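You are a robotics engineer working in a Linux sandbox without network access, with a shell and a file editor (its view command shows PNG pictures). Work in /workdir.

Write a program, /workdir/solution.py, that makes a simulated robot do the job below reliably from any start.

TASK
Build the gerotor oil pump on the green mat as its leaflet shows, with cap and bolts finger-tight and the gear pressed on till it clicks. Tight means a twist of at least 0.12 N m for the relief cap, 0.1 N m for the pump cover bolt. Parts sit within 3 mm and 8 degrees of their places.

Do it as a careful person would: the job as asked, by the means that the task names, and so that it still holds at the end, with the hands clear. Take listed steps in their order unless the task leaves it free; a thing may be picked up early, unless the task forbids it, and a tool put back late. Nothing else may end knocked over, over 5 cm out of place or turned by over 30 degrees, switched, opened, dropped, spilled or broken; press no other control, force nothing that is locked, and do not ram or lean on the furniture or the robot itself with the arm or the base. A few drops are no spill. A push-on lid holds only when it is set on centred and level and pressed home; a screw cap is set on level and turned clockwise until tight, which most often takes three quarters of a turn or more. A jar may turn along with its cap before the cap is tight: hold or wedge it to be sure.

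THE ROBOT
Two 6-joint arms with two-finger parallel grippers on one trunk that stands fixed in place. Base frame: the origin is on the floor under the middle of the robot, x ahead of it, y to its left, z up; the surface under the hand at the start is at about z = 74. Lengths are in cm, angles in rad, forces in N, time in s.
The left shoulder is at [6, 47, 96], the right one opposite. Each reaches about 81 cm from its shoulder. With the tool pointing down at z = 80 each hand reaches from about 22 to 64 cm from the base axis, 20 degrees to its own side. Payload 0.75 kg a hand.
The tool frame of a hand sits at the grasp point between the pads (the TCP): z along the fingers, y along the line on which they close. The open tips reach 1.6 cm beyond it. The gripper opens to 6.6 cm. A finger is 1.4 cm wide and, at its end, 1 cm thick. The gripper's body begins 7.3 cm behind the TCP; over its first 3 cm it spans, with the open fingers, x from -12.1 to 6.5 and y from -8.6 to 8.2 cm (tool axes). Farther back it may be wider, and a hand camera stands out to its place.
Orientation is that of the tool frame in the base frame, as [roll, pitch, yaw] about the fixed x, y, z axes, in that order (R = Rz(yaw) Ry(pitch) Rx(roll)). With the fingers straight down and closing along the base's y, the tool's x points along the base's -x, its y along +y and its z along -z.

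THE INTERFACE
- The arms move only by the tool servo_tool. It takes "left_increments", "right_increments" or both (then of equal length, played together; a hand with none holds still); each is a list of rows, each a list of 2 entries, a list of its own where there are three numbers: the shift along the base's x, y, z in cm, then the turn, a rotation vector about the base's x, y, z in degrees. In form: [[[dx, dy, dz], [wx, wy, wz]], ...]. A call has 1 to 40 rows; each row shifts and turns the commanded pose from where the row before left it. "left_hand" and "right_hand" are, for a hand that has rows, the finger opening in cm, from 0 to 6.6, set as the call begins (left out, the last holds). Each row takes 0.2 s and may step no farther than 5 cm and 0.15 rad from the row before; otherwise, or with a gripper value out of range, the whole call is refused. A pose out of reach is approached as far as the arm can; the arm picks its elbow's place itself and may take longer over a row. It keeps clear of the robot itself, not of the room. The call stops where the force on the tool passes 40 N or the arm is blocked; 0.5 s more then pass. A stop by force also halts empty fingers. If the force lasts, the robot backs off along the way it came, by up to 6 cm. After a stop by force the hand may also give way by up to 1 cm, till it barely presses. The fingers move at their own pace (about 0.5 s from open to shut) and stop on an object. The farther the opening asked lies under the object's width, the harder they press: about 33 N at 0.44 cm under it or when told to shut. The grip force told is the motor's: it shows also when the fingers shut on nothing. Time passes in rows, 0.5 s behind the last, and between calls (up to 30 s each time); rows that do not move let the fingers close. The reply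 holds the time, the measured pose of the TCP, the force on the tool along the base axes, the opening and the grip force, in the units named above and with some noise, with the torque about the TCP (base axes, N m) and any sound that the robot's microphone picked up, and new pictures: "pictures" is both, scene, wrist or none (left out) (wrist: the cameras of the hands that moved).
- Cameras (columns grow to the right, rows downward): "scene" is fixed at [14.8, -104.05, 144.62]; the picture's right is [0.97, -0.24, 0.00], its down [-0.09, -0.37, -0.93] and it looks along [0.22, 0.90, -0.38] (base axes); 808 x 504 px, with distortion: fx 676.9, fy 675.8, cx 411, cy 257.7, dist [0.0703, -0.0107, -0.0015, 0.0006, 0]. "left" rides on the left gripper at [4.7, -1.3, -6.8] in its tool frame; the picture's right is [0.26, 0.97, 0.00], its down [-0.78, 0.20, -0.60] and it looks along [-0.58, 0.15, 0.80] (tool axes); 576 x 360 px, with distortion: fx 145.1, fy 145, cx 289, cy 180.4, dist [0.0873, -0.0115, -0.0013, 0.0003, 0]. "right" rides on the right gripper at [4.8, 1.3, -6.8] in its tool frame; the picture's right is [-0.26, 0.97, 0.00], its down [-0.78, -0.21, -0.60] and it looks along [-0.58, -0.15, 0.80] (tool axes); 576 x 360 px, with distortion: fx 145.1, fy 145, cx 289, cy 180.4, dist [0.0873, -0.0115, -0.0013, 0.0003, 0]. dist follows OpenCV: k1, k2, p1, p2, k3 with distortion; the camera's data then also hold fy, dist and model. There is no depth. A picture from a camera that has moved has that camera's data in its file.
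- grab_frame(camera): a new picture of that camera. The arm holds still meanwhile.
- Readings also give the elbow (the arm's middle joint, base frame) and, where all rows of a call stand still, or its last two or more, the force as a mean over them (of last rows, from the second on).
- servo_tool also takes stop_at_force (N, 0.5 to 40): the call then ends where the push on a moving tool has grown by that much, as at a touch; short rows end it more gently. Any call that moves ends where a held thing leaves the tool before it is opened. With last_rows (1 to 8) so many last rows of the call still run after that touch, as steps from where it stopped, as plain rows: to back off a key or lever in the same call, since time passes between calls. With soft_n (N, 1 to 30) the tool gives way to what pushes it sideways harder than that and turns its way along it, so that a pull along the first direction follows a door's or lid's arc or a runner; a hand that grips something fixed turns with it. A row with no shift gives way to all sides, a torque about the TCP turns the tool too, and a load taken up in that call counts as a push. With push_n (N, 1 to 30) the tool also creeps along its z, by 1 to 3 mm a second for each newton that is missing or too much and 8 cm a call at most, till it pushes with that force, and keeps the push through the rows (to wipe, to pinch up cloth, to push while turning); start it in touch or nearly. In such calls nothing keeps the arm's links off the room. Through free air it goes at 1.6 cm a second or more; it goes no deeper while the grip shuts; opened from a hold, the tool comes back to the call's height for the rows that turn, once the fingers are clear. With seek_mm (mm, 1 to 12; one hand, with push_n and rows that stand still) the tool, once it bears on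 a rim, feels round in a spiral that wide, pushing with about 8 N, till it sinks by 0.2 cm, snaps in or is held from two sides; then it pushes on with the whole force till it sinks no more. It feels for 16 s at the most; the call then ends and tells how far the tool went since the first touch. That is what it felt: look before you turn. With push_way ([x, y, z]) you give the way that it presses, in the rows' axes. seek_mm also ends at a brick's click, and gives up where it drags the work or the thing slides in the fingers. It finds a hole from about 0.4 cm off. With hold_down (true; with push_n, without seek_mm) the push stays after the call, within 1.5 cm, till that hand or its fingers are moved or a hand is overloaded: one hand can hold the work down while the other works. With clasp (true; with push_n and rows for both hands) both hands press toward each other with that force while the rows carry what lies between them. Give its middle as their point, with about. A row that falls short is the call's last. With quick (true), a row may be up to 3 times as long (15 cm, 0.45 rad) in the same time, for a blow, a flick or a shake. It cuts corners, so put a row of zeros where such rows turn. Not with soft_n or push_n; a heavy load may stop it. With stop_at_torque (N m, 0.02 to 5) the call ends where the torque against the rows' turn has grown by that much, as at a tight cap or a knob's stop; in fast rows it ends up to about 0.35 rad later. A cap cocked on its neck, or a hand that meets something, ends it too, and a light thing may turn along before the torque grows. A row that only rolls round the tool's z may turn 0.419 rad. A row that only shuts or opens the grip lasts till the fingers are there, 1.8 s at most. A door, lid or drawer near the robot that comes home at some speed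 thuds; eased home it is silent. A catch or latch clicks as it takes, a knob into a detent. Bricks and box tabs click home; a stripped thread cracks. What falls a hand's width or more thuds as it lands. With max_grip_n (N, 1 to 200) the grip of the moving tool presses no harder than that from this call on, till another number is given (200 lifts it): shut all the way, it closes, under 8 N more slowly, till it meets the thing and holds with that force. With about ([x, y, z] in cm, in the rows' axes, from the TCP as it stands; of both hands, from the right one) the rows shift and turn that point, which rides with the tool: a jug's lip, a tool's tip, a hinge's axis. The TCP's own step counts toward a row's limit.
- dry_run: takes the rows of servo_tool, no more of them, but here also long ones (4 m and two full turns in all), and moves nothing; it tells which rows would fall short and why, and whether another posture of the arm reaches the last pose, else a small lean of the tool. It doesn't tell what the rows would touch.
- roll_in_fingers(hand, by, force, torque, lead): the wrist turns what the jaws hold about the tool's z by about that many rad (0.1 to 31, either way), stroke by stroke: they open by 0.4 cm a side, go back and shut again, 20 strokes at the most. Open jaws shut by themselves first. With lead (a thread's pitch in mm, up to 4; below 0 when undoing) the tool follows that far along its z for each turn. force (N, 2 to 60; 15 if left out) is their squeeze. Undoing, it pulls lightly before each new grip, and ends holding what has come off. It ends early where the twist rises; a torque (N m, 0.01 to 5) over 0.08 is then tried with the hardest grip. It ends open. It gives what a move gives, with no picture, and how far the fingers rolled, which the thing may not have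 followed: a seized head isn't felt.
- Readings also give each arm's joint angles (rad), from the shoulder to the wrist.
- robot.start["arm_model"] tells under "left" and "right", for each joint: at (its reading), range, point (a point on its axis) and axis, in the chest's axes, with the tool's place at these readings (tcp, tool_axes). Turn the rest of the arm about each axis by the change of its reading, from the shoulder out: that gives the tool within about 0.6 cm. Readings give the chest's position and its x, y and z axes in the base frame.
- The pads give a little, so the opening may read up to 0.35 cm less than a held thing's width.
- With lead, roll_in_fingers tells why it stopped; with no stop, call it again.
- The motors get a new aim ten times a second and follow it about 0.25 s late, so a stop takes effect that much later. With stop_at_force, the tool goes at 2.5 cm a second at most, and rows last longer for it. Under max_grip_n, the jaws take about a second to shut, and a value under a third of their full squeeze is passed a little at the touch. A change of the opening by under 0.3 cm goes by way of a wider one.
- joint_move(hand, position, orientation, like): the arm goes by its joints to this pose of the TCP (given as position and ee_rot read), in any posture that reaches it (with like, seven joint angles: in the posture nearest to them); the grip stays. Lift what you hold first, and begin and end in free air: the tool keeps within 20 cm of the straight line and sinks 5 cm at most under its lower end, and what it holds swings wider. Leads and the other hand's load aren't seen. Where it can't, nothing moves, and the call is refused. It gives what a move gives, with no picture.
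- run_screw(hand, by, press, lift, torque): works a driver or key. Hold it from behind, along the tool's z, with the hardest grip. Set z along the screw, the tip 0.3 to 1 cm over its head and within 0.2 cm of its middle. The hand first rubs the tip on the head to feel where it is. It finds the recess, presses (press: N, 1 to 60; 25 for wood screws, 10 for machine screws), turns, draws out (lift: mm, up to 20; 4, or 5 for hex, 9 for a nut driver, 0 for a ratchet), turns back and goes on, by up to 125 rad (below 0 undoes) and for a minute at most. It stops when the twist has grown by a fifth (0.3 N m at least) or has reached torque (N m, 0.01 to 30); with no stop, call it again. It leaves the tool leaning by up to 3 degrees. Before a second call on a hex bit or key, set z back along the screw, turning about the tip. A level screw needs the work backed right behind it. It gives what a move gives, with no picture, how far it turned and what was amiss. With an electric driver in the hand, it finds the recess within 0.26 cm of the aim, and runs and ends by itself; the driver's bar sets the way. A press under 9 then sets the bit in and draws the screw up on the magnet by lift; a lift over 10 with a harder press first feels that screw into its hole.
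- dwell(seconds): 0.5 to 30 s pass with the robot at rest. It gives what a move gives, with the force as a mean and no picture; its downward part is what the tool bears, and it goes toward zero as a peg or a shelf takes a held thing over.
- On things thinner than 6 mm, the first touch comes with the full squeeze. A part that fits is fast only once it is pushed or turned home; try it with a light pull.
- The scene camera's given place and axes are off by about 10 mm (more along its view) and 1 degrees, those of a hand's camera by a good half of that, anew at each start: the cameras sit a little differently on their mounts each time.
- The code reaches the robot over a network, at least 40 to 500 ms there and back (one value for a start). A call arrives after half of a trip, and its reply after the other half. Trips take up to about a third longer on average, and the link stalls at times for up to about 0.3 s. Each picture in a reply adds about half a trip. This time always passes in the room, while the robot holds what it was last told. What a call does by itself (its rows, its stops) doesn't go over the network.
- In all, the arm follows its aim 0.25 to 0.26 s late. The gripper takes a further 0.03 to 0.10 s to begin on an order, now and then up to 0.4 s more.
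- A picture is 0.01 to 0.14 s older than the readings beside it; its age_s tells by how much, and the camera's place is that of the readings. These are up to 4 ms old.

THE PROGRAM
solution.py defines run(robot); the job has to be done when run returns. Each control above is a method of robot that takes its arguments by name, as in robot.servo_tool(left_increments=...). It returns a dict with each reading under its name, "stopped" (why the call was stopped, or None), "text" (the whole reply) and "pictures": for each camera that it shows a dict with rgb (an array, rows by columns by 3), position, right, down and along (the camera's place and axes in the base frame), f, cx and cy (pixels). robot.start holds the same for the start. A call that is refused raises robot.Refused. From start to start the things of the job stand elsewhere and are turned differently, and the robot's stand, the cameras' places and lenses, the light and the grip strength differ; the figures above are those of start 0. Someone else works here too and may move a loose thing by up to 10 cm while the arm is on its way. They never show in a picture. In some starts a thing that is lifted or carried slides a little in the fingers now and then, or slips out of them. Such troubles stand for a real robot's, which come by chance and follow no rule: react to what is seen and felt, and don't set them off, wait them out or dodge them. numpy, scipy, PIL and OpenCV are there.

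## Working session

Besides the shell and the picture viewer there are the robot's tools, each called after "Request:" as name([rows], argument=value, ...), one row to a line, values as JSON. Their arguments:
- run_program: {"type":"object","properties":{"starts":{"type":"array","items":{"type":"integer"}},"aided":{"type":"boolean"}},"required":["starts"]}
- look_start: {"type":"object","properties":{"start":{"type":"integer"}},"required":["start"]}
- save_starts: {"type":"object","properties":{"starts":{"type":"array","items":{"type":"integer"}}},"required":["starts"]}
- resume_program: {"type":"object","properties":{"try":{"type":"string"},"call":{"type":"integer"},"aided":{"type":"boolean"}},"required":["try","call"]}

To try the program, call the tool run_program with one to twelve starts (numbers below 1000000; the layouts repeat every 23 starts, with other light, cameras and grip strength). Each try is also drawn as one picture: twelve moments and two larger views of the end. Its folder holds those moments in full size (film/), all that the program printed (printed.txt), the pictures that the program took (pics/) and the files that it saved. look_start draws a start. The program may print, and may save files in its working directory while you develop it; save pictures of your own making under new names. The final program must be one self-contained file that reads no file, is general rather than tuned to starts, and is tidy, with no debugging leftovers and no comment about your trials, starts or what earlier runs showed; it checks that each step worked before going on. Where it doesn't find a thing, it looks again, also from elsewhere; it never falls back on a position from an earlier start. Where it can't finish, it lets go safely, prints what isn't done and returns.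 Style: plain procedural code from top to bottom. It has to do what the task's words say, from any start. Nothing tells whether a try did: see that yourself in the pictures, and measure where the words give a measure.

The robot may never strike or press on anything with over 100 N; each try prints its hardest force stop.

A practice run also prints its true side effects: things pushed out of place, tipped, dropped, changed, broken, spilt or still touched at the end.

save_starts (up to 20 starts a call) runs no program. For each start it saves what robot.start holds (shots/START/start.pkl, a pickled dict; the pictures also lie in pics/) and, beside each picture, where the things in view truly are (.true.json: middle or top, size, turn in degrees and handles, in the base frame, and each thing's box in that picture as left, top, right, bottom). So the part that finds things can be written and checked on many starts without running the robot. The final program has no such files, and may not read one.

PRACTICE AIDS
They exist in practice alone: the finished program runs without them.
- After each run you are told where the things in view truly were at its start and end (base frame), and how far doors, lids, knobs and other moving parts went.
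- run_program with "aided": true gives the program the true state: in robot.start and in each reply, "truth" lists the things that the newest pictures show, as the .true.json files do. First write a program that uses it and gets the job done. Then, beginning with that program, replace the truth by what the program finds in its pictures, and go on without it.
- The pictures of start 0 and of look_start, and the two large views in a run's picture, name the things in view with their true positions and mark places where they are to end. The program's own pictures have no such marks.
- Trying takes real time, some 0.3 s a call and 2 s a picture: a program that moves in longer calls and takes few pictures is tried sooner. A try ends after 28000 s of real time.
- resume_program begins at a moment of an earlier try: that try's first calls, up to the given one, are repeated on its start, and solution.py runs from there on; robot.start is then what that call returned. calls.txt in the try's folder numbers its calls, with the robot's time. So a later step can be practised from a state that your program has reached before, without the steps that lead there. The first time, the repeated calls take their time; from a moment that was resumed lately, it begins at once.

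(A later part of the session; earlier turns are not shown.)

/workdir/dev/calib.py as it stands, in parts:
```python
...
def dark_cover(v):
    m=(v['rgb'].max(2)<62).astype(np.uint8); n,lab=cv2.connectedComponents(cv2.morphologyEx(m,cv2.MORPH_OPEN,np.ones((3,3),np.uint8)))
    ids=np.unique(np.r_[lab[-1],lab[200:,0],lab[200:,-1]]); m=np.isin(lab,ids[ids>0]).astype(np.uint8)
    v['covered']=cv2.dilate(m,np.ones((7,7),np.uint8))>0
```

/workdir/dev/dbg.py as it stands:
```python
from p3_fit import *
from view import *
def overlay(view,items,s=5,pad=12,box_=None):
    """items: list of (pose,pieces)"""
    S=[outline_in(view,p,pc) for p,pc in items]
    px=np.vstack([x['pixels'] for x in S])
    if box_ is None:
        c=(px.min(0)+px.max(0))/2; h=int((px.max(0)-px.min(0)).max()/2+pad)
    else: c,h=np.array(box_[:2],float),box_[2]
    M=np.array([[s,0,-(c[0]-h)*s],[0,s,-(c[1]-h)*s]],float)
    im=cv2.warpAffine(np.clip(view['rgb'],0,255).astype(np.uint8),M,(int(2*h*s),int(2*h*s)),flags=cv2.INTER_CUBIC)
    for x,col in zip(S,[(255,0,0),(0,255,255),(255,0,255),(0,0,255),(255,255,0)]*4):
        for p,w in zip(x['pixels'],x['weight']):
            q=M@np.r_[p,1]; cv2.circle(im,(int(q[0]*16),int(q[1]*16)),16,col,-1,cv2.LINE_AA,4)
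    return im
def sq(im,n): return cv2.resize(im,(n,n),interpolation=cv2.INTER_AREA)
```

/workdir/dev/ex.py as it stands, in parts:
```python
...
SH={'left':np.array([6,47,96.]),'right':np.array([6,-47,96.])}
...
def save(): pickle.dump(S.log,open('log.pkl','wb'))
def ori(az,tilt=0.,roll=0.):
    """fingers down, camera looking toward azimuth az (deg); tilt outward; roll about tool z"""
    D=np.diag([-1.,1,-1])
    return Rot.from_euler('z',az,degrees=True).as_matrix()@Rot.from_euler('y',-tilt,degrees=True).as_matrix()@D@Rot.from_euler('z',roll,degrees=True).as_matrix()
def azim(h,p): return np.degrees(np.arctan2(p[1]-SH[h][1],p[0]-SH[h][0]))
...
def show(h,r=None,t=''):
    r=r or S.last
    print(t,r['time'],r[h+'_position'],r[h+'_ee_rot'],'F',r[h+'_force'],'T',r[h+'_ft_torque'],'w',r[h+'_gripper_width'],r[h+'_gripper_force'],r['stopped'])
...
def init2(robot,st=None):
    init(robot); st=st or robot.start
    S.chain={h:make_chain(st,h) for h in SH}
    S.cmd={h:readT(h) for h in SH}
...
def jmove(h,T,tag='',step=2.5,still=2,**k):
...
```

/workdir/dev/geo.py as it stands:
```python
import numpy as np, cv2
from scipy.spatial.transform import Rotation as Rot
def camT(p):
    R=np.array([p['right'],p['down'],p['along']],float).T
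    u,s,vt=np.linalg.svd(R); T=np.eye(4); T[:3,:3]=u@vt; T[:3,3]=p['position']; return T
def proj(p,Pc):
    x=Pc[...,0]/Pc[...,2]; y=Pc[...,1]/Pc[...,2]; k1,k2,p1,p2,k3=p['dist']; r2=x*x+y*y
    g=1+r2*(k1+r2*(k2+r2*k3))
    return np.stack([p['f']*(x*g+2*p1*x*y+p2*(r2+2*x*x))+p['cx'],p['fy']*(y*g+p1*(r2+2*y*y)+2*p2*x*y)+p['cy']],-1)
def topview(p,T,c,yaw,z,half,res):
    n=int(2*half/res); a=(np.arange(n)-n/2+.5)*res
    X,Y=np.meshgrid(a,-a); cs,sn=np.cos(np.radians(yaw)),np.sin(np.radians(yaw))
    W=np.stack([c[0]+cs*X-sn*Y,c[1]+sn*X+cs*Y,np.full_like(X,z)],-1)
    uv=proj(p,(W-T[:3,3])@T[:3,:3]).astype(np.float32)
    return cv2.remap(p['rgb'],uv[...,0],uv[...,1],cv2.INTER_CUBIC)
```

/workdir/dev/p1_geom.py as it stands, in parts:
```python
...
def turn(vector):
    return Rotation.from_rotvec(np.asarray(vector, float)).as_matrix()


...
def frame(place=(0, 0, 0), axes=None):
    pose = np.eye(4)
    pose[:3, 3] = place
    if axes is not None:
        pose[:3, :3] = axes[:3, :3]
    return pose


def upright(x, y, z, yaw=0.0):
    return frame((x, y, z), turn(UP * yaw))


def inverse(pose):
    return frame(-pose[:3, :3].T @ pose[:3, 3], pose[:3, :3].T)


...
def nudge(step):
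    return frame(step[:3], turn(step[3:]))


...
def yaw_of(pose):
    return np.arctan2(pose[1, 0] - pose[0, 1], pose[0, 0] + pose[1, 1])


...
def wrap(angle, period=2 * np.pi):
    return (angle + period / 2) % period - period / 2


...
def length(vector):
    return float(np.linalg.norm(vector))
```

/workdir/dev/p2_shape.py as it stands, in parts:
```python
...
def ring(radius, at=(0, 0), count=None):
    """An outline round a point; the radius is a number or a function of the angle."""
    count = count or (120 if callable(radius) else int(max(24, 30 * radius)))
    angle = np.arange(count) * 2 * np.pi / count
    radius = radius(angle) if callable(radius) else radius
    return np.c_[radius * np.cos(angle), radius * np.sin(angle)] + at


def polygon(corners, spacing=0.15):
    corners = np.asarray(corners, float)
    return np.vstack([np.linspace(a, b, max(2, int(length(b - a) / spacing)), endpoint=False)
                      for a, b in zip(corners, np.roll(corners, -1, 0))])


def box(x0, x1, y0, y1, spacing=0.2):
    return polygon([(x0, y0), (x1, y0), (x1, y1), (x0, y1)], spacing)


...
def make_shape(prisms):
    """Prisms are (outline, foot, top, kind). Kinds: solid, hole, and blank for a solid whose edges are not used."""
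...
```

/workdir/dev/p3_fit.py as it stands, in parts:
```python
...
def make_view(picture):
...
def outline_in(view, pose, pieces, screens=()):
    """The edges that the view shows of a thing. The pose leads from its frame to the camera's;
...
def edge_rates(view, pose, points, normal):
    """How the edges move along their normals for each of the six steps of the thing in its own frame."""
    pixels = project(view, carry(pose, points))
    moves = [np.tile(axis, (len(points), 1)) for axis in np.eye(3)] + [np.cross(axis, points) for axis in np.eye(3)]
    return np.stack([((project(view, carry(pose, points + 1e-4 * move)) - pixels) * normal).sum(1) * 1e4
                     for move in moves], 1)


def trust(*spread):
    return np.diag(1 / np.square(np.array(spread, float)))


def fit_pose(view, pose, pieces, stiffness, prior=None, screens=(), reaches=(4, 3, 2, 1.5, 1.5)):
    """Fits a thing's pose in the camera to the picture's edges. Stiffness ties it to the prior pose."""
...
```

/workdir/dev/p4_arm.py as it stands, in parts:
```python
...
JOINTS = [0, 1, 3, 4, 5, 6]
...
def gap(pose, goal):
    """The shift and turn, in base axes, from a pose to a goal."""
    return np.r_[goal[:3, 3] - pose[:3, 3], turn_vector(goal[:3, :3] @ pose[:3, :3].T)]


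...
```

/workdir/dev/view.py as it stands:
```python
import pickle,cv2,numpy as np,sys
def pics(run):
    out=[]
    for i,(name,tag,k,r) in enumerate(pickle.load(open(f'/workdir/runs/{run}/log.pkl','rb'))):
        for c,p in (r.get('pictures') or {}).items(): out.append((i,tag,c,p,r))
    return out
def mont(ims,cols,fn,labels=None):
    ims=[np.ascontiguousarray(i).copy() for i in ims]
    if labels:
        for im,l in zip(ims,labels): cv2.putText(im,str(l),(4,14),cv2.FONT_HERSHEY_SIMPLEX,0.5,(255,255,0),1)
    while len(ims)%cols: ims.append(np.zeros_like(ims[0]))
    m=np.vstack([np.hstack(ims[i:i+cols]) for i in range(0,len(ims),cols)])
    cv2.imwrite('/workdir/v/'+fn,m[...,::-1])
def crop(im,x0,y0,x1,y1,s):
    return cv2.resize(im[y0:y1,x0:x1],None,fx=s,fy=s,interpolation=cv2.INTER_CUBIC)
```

```bash
cd /workdir/dev
python3 - <<'E'
from dbg import *
import pickle
np.set_printoptions(suppress=True,precision=2,linewidth=200)
M=pickle.load(open('mounts.pkl','rb'))
print([(k,m[:3,3]) for k,m in M.items() if abs(m[2,3]+6.75)>1.1])
from geo import topview,camT
ims=[]
for run,idx in (('005_start20',(0,9,21,7)),('005_start2',None)):
    P=pics(run); st=pickle.load(open(f'../runs/{run}/start.pkl','rb'))
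    if idx is None: idx=[i for i,p in enumerate(P) if p[1] in('outer rotor','pump cover','drive gear','inner rotor with shaft')]; idx=[next(i for i in idx[::-1] if P[i][1]==n and (n!='pump cover' or 1)) for n in ('outer rotor','pump cover','drive gear','inner rotor with shaft')]
    for i in idx:
        t=[t for t in st['truth'] if t['name']==P[i][1]][0]; p=P[i][3]
        z={'outer rotor':75.4,'pump cover':74.6,'drive gear':75,'inner rotor with shaft':77.4}[t['name']]
        half=7 if t['name']=='pump cover' else 4
        im=topview(p,camT(p),t['centre'],t['yaw'],z,half,half/225); ims.append((255*(im/255)**.7).astype(np.uint8))
mont(ims,4,'a.png')
E
```

```text
[((6, 'right'), array([ 4.78,  1.22, -4.03])), ((13, 'right'), array([ 4.53,  1.  , -5.46]))]
```

View /workdir/v/a.png

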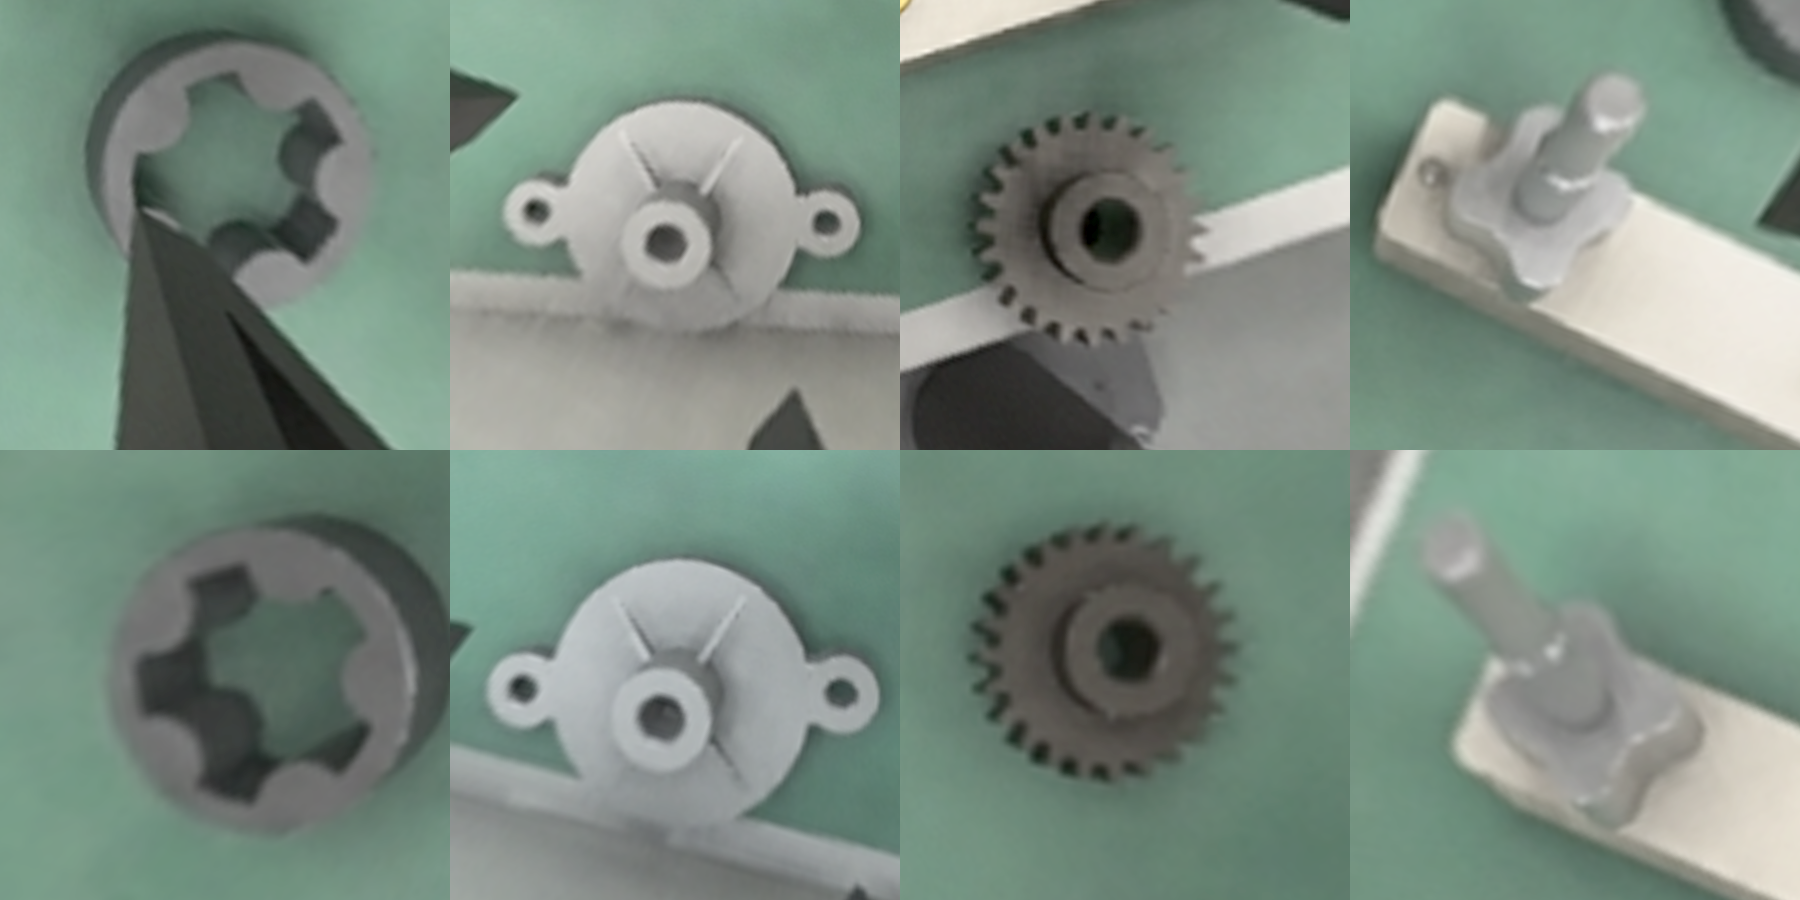

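```bash
cd /workdir; cat >> dev/ex.py <<'E'
def quiet():
    sys.stdout=open('out.txt','w',buffering=1)
PARK={'left':frame([22,32,106],ori(-43)),'right':frame([22,-32,106],ori(43))}
E
cat > solution.py <<'E'
import sys; sys.path.insert(0,'/workdir/dev')
from ex import *
def run(robot):
    quiet(); init2(robot)
    T={t['name']:t for t in robot.start['truth']}
    pickle.dump(robot.start,open('start.pkl','wb'))
    try:
        for h in SH: jmove(h,PARK[h])
        h='left'
        for n,z,back,rolls in (('inner rotor with shaft',79.5,-2.5,(-70,0,70,140)),('inner rotor with shaft',84,0,(-70,20,110)),('drive gear',78,-3,(-60,30,120)),('drive gear',77,4,(-60,30,)),('outer rotor',78,-3,(-60,30,120)),('outer rotor',78,1,(-60,30)),('pump cover bolt',79.5,-1,(-60,30,120)),('red relief spring',79.5,-1,(-60,30,120)),('relief cap',78.5,0,(-60,30,120))):
            p=np.array(T[n]['centre']); az=azim(h,p)
            for ro in rolls:
                R=ori(az,0,ro); P=p+R[:,0]*back; P[2]=z
                if n.startswith('inner') and z<80: P=p-R[:,0]*2.5; P[2]=z+1.5
                if jmove(h,frame([*P[:2],87],R),still=0) is None: continue
                jmove(h,frame(P,R),n,pictures='wrist'); show(h)
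                jmove(h,frame([*P[:2],87],R),still=0)
    finally: save()
E
cd dev; python3 -c "
from view import *
mont([pickle.load(open(f'../shots/{s}/start.pkl','rb'))['pictures']['right']['rgb'] for s in (6,13)],2,'b.png')"
```

```text
(no output)
```

Request:
run_program(starts=[8], aided=true)

```text
start 8: the program ran to its end; ended at 179 s after 71 calls; force stops 0; side effects: none; picture: runs/006_start8/film.png
truly, at the start (base frame, cm): pump body middle [52.1, 0.1, 76.0], turned 99.0 degrees; outer rotor middle [40.0, 15.0, 74.7], turned 13.0 degrees; inner rotor with shaft middle [32.5, 20.1, 78.2], turned -65.0 degrees; pump cover middle [59.8, 19.5, 75.0], turned -82.0 degrees; brass relief plunger middle [47.8, -14.3, 74.8], turned 112.0 degrees; red relief spring middle [32.5, 0.5, 76.1], turned -90.0 degrees; pump cover bolt middle [32.5, 12.0, 75.8], turned -90.0 degrees; pump cover bolt middle [32.5, 6.5, 75.8], turned -90.0 degrees; relief cap middle [46.7, 16.1, 74.9], turned 88.0 degrees; drive gear middle [40.1, 5.9, 74.9], turned -86.0 degrees; fuel injector middle [37.8, -22.2, 78.3], turned -90.0 degrees; injector grommet middle [31.0, -21.8, 74.7], turned -90.0 degrees; fuel injector middle [37.8, -27.2, 78.3], turned -90.0 degrees; injector grommet middle [31.0, -26.8, 74.7], turned -90.0 degrees; fuel injector middle [37.8, -32.2, 78.3], turned -90.0 degrees; injector grommet middle [31.0, -31.8, 74.7], turned -90.0 degrees
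truly, at the end (base frame, cm): pump body middle [52.1, 0.1, 76.0], turned 99.0 degrees; outer rotor middle [40.0, 15.0, 74.7], turned 13.0 degrees; inner rotor with shaft middle [32.5, 20.1, 78.2], turned -65.0 degrees; pump cover middle [59.8, 19.5, 75.0], turned -82.0 degrees; brass relief plunger middle [47.8, -14.3, 74.8], turned 112.0 degrees; red relief spring middle [32.5, 0.5, 76.1], turned -90.0 degrees; pump cover bolt middle [32.5, 12.0, 75.8], turned -90.0 degrees; pump cover bolt middle [32.5, 6.5, 75.8], turned -90.0 degrees; relief cap middle [46.7, 16.1, 74.9], turned 88.0 degrees; drive gear middle [40.1, 5.9, 74.9], turned -86.0 degrees; fuel injector middle [37.8, -32.2, 78.3], turned -90.0 degrees; fuel injector middle [37.8, -27.2, 78.3], turned -90.0 degrees; oil pump leaflet middle [77.9, 5.7, 95.3], turned -88.0 degrees; fuel injector middle [37.8, -37.2, 78.3], turned -90.0 degrees; injector grommet middle [31.0, -31.8, 74.7], turned -90.0 degrees; injector grommet middle [31.0, -36.8, 74.7], turned -90.0 degrees
```

View /workdir/v/b.png

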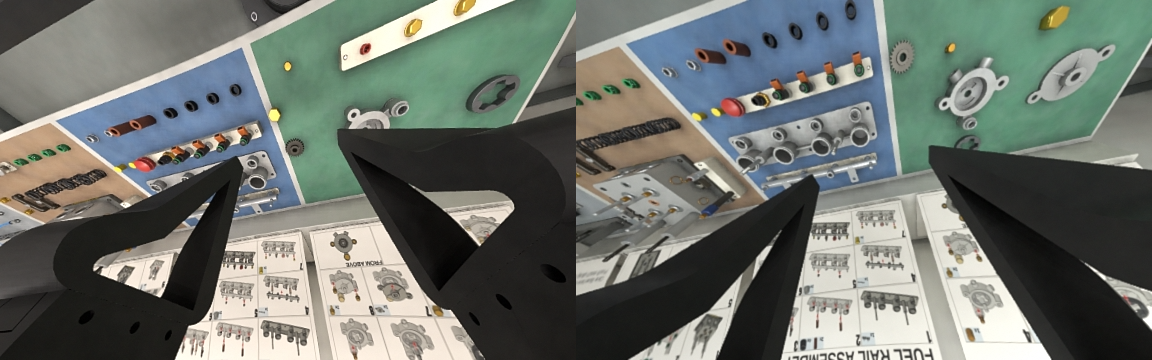

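```bash
cd /workdir/dev; python3 - <<'E'
from dbg import *
from geo import topview,camT
run='006_start8'; P=pics(run); st=pickle.load(open(f'../runs/{run}/start.pkl','rb'))
print([(i,p[1][:6]) for i,p in enumerate(P)])
ims=[]
for i in (0,1,2,3,7,8,9,10,12,13,17,21):
    t=[t for t in st['truth'] if t['name']==P[i][1]][0]; p=P[i][3]
    z={'outer rotor':75.4,'drive gear':75.8,'inner rotor with shaft':81.5}.get(t['name'],77.1)
    half={'inner rotor with shaft':2,'outer rotor':3.5,'drive gear':3}.get(t['name'],2)
    im=topview(p,camT(p),t['centre'],t['yaw'],z,half,half/200); ims.append((255*(im/255)**.7).astype(np.uint8)[:400,:400])
mont(ims,4,'a.png')
E
```

```text
[(0, 'inner '), (1, 'inner '), (2, 'inner '), (3, 'inner '), (4, 'inner '), (5, 'inner '), (6, 'drive '), (7, 'drive '), (8, 'drive '), (9, 'drive '), (10, 'drive '), (11, 'outer '), (12, 'outer '), (13, 'outer '), (14, 'outer '), (15, 'pump c'), (16, 'pump c'), (17, 'pump c'), (18, 'red re'), (19, 'red re'), (20, 'red re'), (21, 'relief'), (22, 'relief')]Traceback (most recent call last):
  File "<stdin>", line 11, in <module>
  File "/workdir/dev/view.py", line 12, in mont
    m=np.vstack([np.hstack(ims[i:i+cols]) for i in range(0,len(ims),cols)])
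                 ~~~~~~~~~^^^^^^^^^^^^^^^
    return _nx.concatenate(arrs, 1, dtype=dtype, casting=casting)
           ~~~~~~~~~~~~~~~^^^^^^^^^^^^^^^^^^^^^^^^^^^^^^^^^^^^^^^
ValueError: all the input array dimensions except for the concatenation axis must match exactly, but along dimension 0, the array at index 0 has size 399 and the array at index 2 has size 400
```

View /workdir/v/a.png

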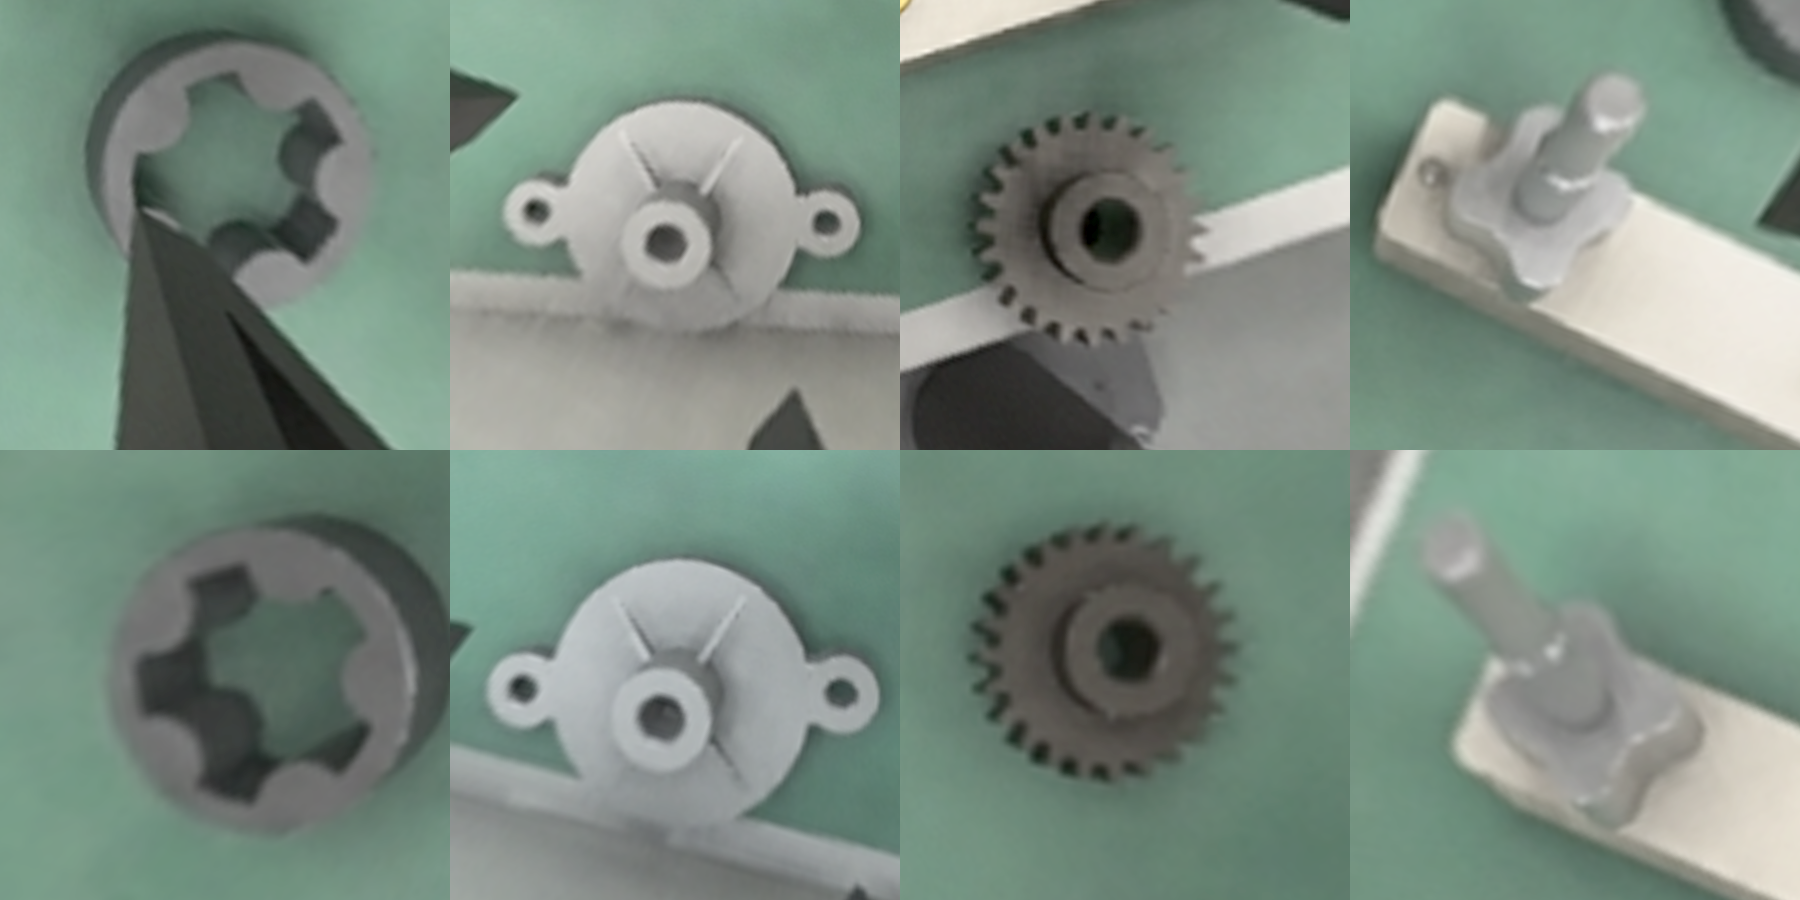

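```bash
cd /workdir/dev; sed -i 's/n=int(2\*half\/res)/n=int(round(2*half\/res))/' geo.py; python3 - <<'E'
from dbg import *
from geo import topview,camT
run='006_start8'; P=pics(run); st=pickle.load(open(f'../runs/{run}/start.pkl','rb'))
ims=[]
for i in (0,1,2,3,6,7,8,9,11,12,16,19):
    t=[t for t in st['truth'] if t['name']==P[i][1]][0]; p=P[i][3]
    z={'outer rotor':75.4,'drive gear':75.8,'inner rotor with shaft':81.5}.get(t['name'],77.1)
    half={'inner rotor with shaft':2,'outer rotor':3.5,'drive gear':3}.get(t['name'],2)
    im=topview(p,camT(p),t['centre'],t['yaw'],z,half,half/200); ims.append((255*(im/255)**.7).astype(np.uint8)[:400,:400])
mont(ims,4,'a.png')
E
```

```text
(no output)
```

View /workdir/v/a.png

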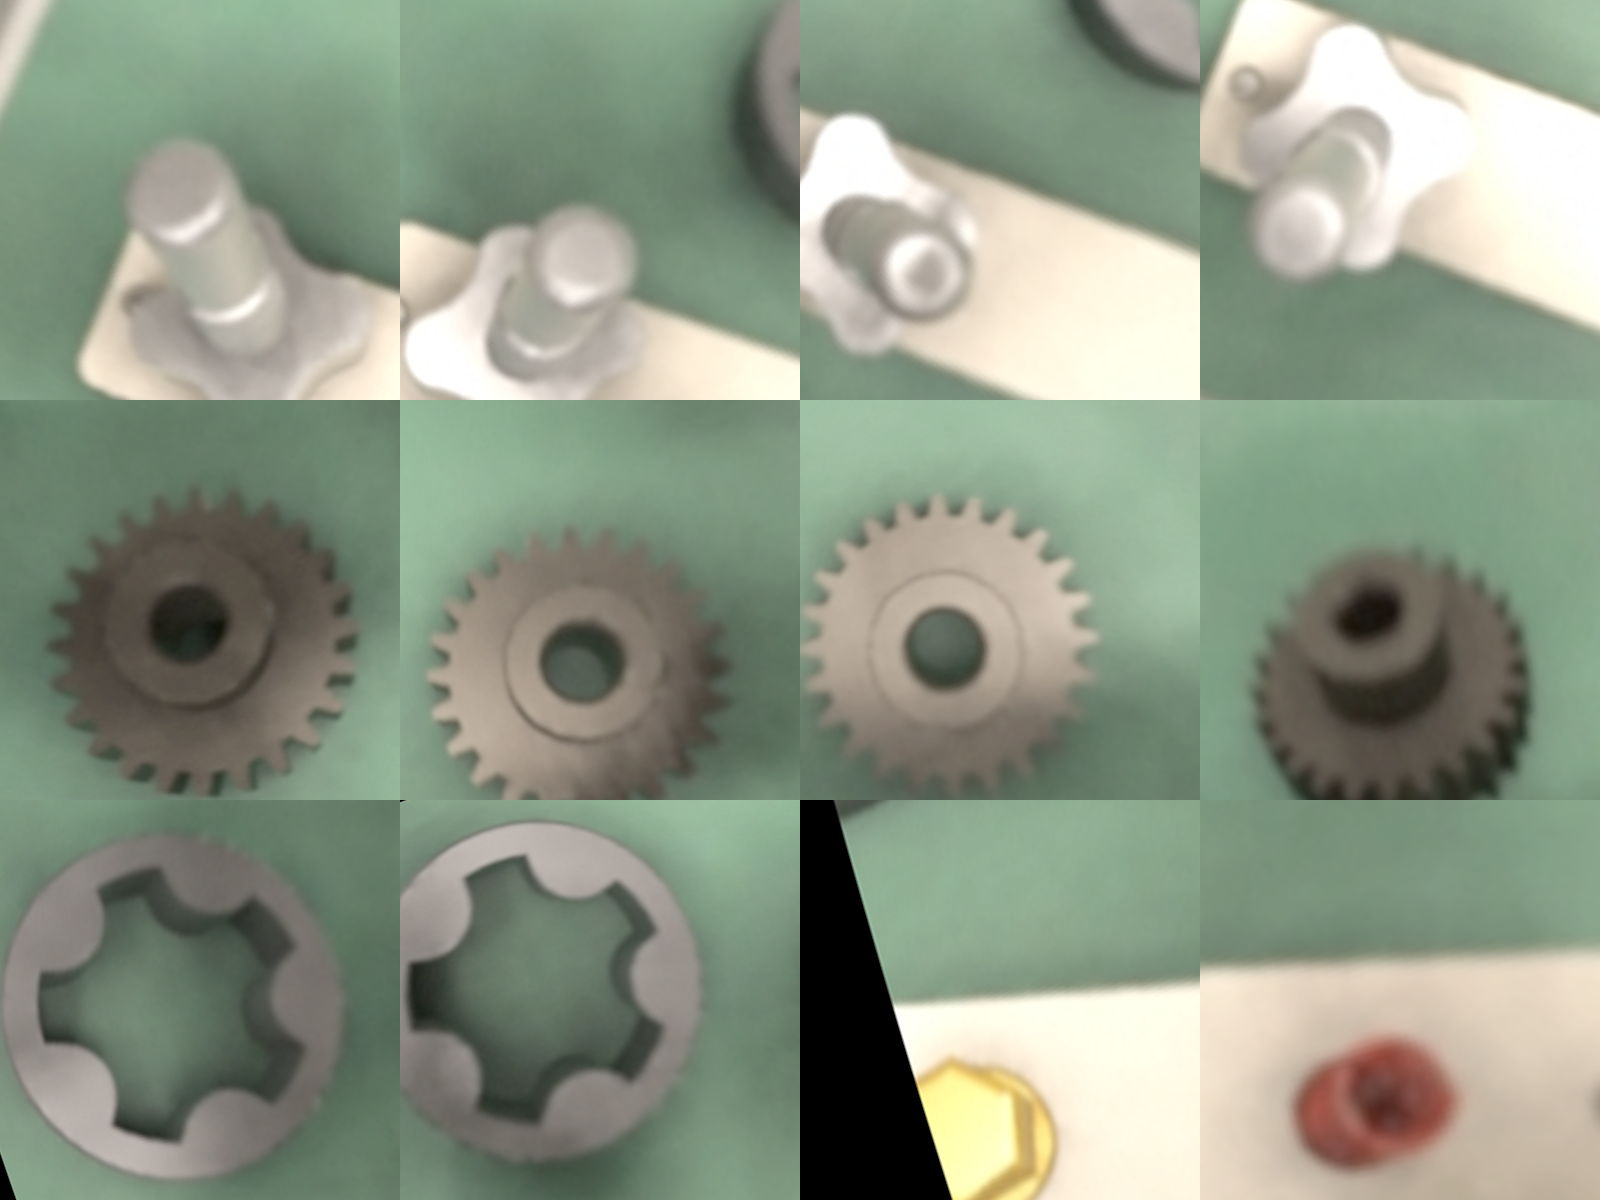

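```bash
cd /workdir/dev; cat >> p3_fit.py <<'E'

def edge_map(image, blur):
    """For each pixel, the two parts of its edge direction doubled, each scaled by how clear the edge is."""
    across, down = (cv2.Sobel(image, cv2.CV_32F, a, 1 - a, ksize=3, scale=0.125) for a in (1, 0))
    xx, yy, xy = (across * across).sum(2), (down * down).sum(2), (across * down).sum(2)
    size = xx + yy + (5 + 0.04 * image.mean(2)) ** 2
    return cv2.GaussianBlur(np.dstack([(xx - yy) / size, 2 * xy / size]), (0, 0), blur)


def doubled(normal):
    return np.c_[normal[:, 0] ** 2 - normal[:, 1] ** 2, 2 * normal[:, 0] * normal[:, 1]]


def best_shifts(view, pixels, normal, weight, reach, count):
    """The shifts in pixels, within the reach, that lay these edge points best on the picture's edges."""
    if "edges" not in view:
        view["edges"] = edge_map(view["tone"], 0.9) * ~view["covered"][..., None]
    reach = int(np.ceil(reach))
    padded = np.pad(view["edges"], ((reach, reach), (reach, reach), (0, 0)))
    total = np.zeros((2 * reach + 1, 2 * reach + 1), np.float32)
    for (column, row), way in zip(np.rint(pixels).astype(int), (doubled(normal) * weight[:, None]).astype(np.float32)):
        total += padded[row:row + 2 * reach + 1, column:column + 2 * reach + 1] @ way
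    total /= weight.sum()
    rows, columns = np.nonzero(total == cv2.dilate(total, np.ones((5, 5), np.uint8)))
    order = np.argsort(-total[rows, columns])[:count]
    return [(total[rows[i], columns[i]], np.array([columns[i], rows[i]]) - reach) for i in order]


def search_pose(view, pose, pieces, stiffness, reach, screens=(), count=2):
    """Like fit_pose, for a thing that may lie up to so many pixels from where it is expected."""
    seen = outline_in(view, pose, pieces, screens)
    fits = [{"pose": pose, "score": 0.0, "count": 0.0}]
    if len(seen["points"]) >= 6:
        normal = np.vstack([np.tile(axis, (len(seen["points"]), 1)) for axis in np.eye(2)])
        rates = edge_rates(view, pose, np.vstack([seen["points"]] * 2), normal)
        weight = np.tile(seen["weight"], 2)[:, None] * 20 / seen["weight"].sum()
        for _, shift in best_shifts(view, seen["pixels"], seen["normal"], seen["weight"], reach, count):
            step = np.linalg.solve(rates.T @ (rates * weight) + stiffness, (rates * weight).T @ (normal @ shift))
            fits.append(fit_pose(view, pose @ nudge(step), pieces, stiffness, pose, screens, (3, 2.5, 2, 1.5, 1.5)))
    return max(fits, key=lambda fit: fit["score"])

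E
cat > models0.py <<'E'
from calib import *
from c_body import body,par as pb
def outer_r(p):
    def f(a):
        b=wrap(a,2*np.pi/5); d=p['rt']**2-(p['ct']*np.sin(b))**2
        return np.minimum(p['root'],np.where(d>0,p['ct']*np.cos(b)-np.sqrt(np.abs(d)),9))
    return f
def outer(p): return [(ring(p['R'],count=90),0,p['h'],'solid'),(ring(outer_r(p)),-.1,p['h'],'hole')]
def inner(p): return [(ring(.6),-1.1,0,'solid'),(ring(lambda a:p['r']+p['a']*np.cos(4*a)+p['b']*np.cos(8*a),count=80),0,p['h'],'solid'),(ring(p['r1'],count=24),p['h'],p['h1'],'solid'),(ring(p['r2'],count=24),p['h1'],p['h2'],'solid')]
def cover(p): return [(ring(p['R'],count=120),0,p['h'],'solid'),(ring(p['re'],(p['xe'],0),40),0,p['h'],'solid'),(ring(p['re'],(-p['xe'],0),40),0,p['h'],'solid'),
     (box(-4.6,4.6,-.7,.7),0,p['h'],'blank'),(ring(p['rb'],count=40),p['h'],p['hb'],'solid'),(ring(p['rs'],count=24),-.1,p['hb'],'hole'),
     (ring(p['rh'],(p['xe'],0),24),-.1,p['h'],'hole'),(ring(p['rh'],(-p['xe'],0),24),-.1,p['h'],'hole')]
def gear(p): return [(ring(lambda a:p['r']+p['a']*np.clip(1.3*np.cos(24*a),-1,1),count=192),0,p['h'],'solid'),(ring(p['rb'],count=40),p['h'],p['hb'],'solid'),(ring(p['rs'],count=24),-.1,p['hb'],'hole')]
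def hexa(f): return polygon(ring(1/np.sqrt(3),count=6),0.06)*f
def cap(p): return [(hexa(p['f']),0,p['h'],'solid')]
def bolt(p): return [(ring(.4),-1.5,0,'solid'),(ring(p['rf'],count=30),0,p['hf'],'solid'),(hexa(p['f']),p['hf'],p['h'],'solid')]
def cyl(p): return [(ring(p['r'],count=24),0,p['h'],'solid')]
def spring(p): return [(ring(p['r'],count=24),-1.1,p['h'],'solid')]
def rack(p):
    o=box(0,1,0,1,0.02); o=o[(np.abs(o[:,1]-.5)>.499)|(np.arange(len(o))%1==0)]
    o=polygon([(0,-1.6),(25,-1.6),(25,1.6),(0,1.6)],.3); o=np.c_[p['x0']+o[:,0]/25*(p['x1']-p['x0']),o[:,1]/1.6*p['w']]
    return [(o,0,p['h'],'solid')]
MOD={'pump body':(body,dict(pb,h=2.7,re=1.12,xe=4.92,rt=1.26,yt=5.83,ht=3.35,hn=4.1,rb=.7,rp=2.87,xp=.29,hp=1.3,rs=.645,rh=.46)),
'outer rotor':(outer,dict(R=2.78,h=1.4,root=2.2,ct=2.45,rt=.85)),
'inner rotor with shaft':(inner,dict(r=1.52,a=.29,b=0.,h=1.4,r1=.6,h1=3.7,r2=.5,h2=5.5)),
'pump cover':(cover,dict(R=4.,h=.6,re=1.1,xe=4.9,rb=1.35,hb=2.,rs=.65,rh=.47)),
'drive gear':(gear,dict(r=2.14,a=.16,h=1.,rb=1.1,hb=1.8,rs=.56)),
'relief cap':(cap,dict(f=2.2,h=1.9)),'pump cover bolt':(bolt,dict(rf=.85,hf=.2,f=1.3,h=1.1)),
'brass relief plunger':(cyl,dict(r=.6,h=1.6)),'red relief spring':(spring,dict(r=.55,h=1.3)),'rack':(rack,dict(x0=-3,x1=22.5,w=1.6,h=2.))}
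def true_pose(t):
    n=t['name']; z=76 if n in('inner rotor with shaft','pump cover bolt','red relief spring') else 74
    T=upright(*t['centre'][:2],z,np.radians(t['yaw']))
    if n=='pump body': T=T@frame((0,-0.97,0))
    if n=='relief cap': T=T@upright(0,0,0,np.pi/6)
    return T
def scene_of(st):
    th=[(t['name'],true_pose(t)) for t in st['truth'] if t['name'] in MOD]
    i=[T for n,T in th if n.startswith('inner')][0]; s=[T for n,T in th if n.startswith('red')][0]
    return th+[('rack',upright(i[0,3],i[1,3],74,yaw_of(s)))]
E
cat > c_all.py <<'E'
from models0 import *
from p4_arm import *
import sys
np.set_printoptions(suppress=True,precision=2,linewidth=200)
SH={n:make_shape(f(p)) for n,(f,p) in MOD.items()}
mounts=pickle.load(open('mounts.pkl','rb'))
def readT(st,h): return frame(st[h+'_position'],Rotation.from_euler('xyz',st[h+'_ee_rot']).as_matrix())
out=[]
for run,s in (('005_start2',2),('005_start20',20),('005_start11',11),('006_start8',8)):
    st=pickle.load(open(f'../runs/{run}/start.pkl','rb')); th=scene_of(st); last={}
    for i,tag,h,p,r in pics(run):
        if tag=='finger': continue
        v=make_view(p); dark_cover(v); T=readT(r,h); Mn=inverse(readT(st,h))@make_view(st['pictures'][h])['told']
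        T=v['told']@inverse(Mn); 
        O=frame(T[:3,3]-[0,0,4]); pcs=[(SH[n],inverse(O)@P) for n,P in th if length(P[:2,3]-T[:2,3])<(22 if n!='rack' else 35)]
        best=None
        cands=[turn(np.radians(c)) for c in ([0,0,0],[3,3,0],[-3,3,0],[3,-3,0],[-3,-3,0])]
        if h in last: cands=[last[h]]+cands
        for c in cands:
            C=frame(T[:3,3],c@T[:3,:3])@mounts[s,h]
            f=search_pose(v,inverse(C)@O,pcs,trust(1,1,1,.06,.06,.06),14,count=1)
            f=fit_pose(v,f['pose'],pcs,trust(1,1,1,.06,.06,.06),inverse(C)@O,reaches=(5,4,3,2,1.5)) if f['score']<.5 else f
            if best is None or f['score']>best['score']: best=f
            if best['score']>.55: break
        C=O@inverse(best['pose']); Tt=C@inverse(mounts[s,h]); g=gap(T,Tt)
        if best['score']>.5: last[h]=turn(g[3:])
        print(s,h[0],i,tag[:10],round(best['score'],2),int(best['count']),T[:3,3],g[:3],np.degrees(g[3:]),flush=True)
        out.append(dict(run=run,s=s,h=h,i=i,tag=tag,score=best['score'],C=C,T=T,Tt=Tt,q=np.array(r[h+'_joint angles'])[JOINTS],O=O,info=best.get('information')))
pickle.dump(out,open('cams.pkl','wb'))
E
time python3 c_all.py > c_all.txt; awk 'NR%2==0' c_all.txt | head -50
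```

```text
2 l 6 pump body 0.65 1209 [40.88 -0.24 86.04] [-0.39 -0.14  0.16] [-2.08  1.29 -1.27]
2 l 12 outer roto 0.7 462 [49.78  9.1  83.31] [-0.24 -0.01  0.28] [-2.72  1.29 -0.88]
2 l 18 inner roto 0.74 710 [32.54 15.91 89.81] [-0.2  -0.16  0.11] [-2.65  1.66 -0.41]
2 l 30 pump cover 0.71 318 [59.25 14.53 84.76] [0.01 0.19 0.26] [-2.32  1.   -0.88]
2 l 36 brass reli 0.67 1077 [49.49  3.09 85.01] [-0.09  0.22  0.2 ] [-2.78  0.94 -1.06]
2 l 42 red relief 0.71 525 [29.82 -0.44 85.42] [-0.24  0.1   0.21] [-2.67  2.57 -0.8 ]
2 l 48 pump cover 0.77 790 [30.27  8.7  85.56] [-0.17 -0.1   0.08] [-2.31  2.01 -0.25]
2 l 54 pump cover 0.79 694 [29.73  4.86 85.55] [-0.21 -0.06  0.06] [-2.4   2.11 -0.52]
2 l 60 relief cap 0.66 467 [25.42 -6.45 84.01] [-0.4   0.2   0.28] [-2.52  2.79 -1.38]
2 l 66 pump body 0.66 973 [41.12 -2.66 86.14] [-0.23  0.12  0.19] [-2.4   1.21 -1.19]
2 l 72 pump cover 0.71 413 [58.75 15.34 83.85] [0.08 0.23 0.29] [-2.8   1.44 -1.21]
2 r 79 pump body 0.68 883 [39.51 -5.3  86.32] [-0.24 -0.11  0.05] [ 1.39 -0.45 -0.88]
2 r 91 outer roto 0.62 352 [47.55  4.87 84.79] [-0.21  0.06  0.2 ] [ 1.1  -0.06 -1.19]
2 r 97 inner roto 0.72 635 [31.07 10.52 89.42] [-0.27 -0.04  0.21] [ 1.75  0.35 -1.19]
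2 r 103 brass reli 0.59 776 [49.66 -3.89 85.16] [-0.3  -0.05  0.01] [ 1.2  -0.99 -1.05]
2 r 109 red relief 0.68 655 [32.52 -6.57 85.69] [-0.25  0.26  0.2 ] [ 0.69  0.17 -1.38]
2 r 115 pump cover 0.73 768 [31.39  5.7  85.08] [-0.25  0.31  0.12] [ 0.97  0.14 -1.04]
2 r 121 pump cover 0.7 938 [30.81 -3.12 85.49] [-0.11 -0.14  0.11] [ 1.35  0.36 -1.24]
2 r 127 relief cap 0.76 553 [25.39 -9.99 84.66] [-0.34  0.05  0.38] [ 0.92  0.53 -1.46]
2 r 133 drive gear 0.69 457 [ 54.42 -14.4   84.  ] [-0.09  0.05  0.02] [ 0.81 -0.64 -0.83]
2 r 139 pump body 0.62 1084 [41.18 -4.76 86.22] [-0.1  -0.08  0.07] [ 1.27 -0.29 -0.98]
20 l 6 outer roto 0.65 510 [40.08 13.41 83.85] [-0.23 -0.81  0.12] [-0.32 -2.04  1.19]
20 l 18 inner roto 0.7 770 [31.65 14.93 89.93] [-0.39 -0.69  0.23] [-0.83 -1.98  1.43]
20 l 24 pump cover 0.72 340 [60.32 14.65 84.87] [-0.45 -0.5   0.23] [-0.01 -1.82  1.98]
20 l 30 brass reli 0.75 360 [51.26  5.11 83.5 ] [-0.34 -0.63  0.23] [-0.55 -0.65  1.64]
20 l 36 red relief 0.73 398 [32.25 -3.61 85.32] [-0.4  -0.4   0.11] [-2.3  -1.37  1.69]
20 l 42 pump cover 0.71 546 [29.62 10.75 85.48] [-0.54 -0.61  0.16] [-1.13 -1.94  1.56]
20 l 48 pump cover 0.83 389 [30.29  3.1  85.3 ] [-0.28 -0.47  0.06] [-2.04 -1.26  1.5 ]
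20 l 54 relief cap 0.69 768 [47.3  14.07 84.1 ] [-0.14 -0.29 -0.08] [-0.87 -1.86  1.48]
20 l 60 drive gear 0.74 488 [24.99  6.42 84.44] [-0.67 -0.74  0.17] [-1.58 -1.52  1.47]
20 l 66 pump cover 0.68 340 [58.94 14.05 84.94] [-0.35 -0.47  0.05] [-0.49 -2.    1.93]
20 r 73 pump body 0.69 415 [ 51.09 -15.79  86.37] [ 0.26 -0.51  0.04] [-4.82 -0.19  1.66]
20 r 85 outer roto 0.61 398 [38.    5.81 85.06] [ 0.41 -0.52 -0.22] [-5.01 -2.55  1.82]
20 r 91 inner roto 0.57 512 [30.46 10.14 89.53] [ 0.5  -0.57 -0.35] [-4.25 -3.06  1.41]
20 r 97 brass reli 0.59 675 [48.65  1.46 84.86] [ 0.17 -0.4  -0.49] [-4.59 -1.64  1.72]
20 r 103 red relief 0.66 346 [32.45 -6.86 85.68] [ 0.67 -0.68  0.22] [-4.87 -2.4   3.08]
20 r 109 pump cover 0.3 777 [32.73  5.17 85.17] [ 0.89 -0.82  0.4 ] [-1.72  0.83  2.59]
20 r 115 pump cover 0.54 662 [31.3   0.52 85.37] [ 0.5  -0.5   0.07] [-4.87 -2.89  2.16]
20 r 121 drive gear 0.57 528 [25.62 -0.28 84.25] [ 0.83 -0.77 -0.03] [-3.91 -2.3   3.02]
20 r 127 pump body 0.72 445 [ 51.18 -14.01  86.36] [ 0.08 -0.45 -0.02] [-4.87 -0.91  1.66]
11 l 6 outer roto 0.71 762 [45.28 -1.01 83.59] [-0.16 -0.1   0.54] [-3.5   1.47  0.83]
11 l 12 inner roto 0.57 477 [36.74  4.95 90.01] [-0.62 -1.01  0.83] [-0.37  1.11  1.67]
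11 l 24 pump cover 0.72 553 [59.95  8.16 85.  ] [0.03 0.19 0.54] [-3.41  0.48  0.76]
11 l 30 red relief 0.66 657 [ 36.5  -11.33  85.33] [-0.07 -0.11  0.79] [-2.98  2.    1.11]
11 l 36 pump cover 0.75 541 [37.23 -1.96 85.4 ] [-0.33 -0.09  0.37] [-4.44  1.76  0.78]
11 l 42 pump cover 0.7 676 [34.76 -4.57 85.44] [-0.33 -0.29  0.58] [-3.25  2.12  0.87]
11 l 48 pump cover 0.72 600 [57.07  8.41 85.11] [0.03 0.11 0.49] [-3.63  0.81  0.58]
11 r 55 pump body 0.71 532 [ 56.15 -11.07  85.79] [-0.39  0.52 -0.17] [-5.05 -4.54  3.82]
11 r 61 outer roto 0.58 987 [44.52 -4.02 83.29] [-0.08  0.19 -0.09] [-3.98 -4.31  4.22]
11 r 67 inner roto 0.67 483 [36.71  2.74 89.39] [-0.16  0.12  0.14] [-2.34 -5.03  3.53]
real	3m28.917s
user	3m22.412s
sys	0m1.428s
```

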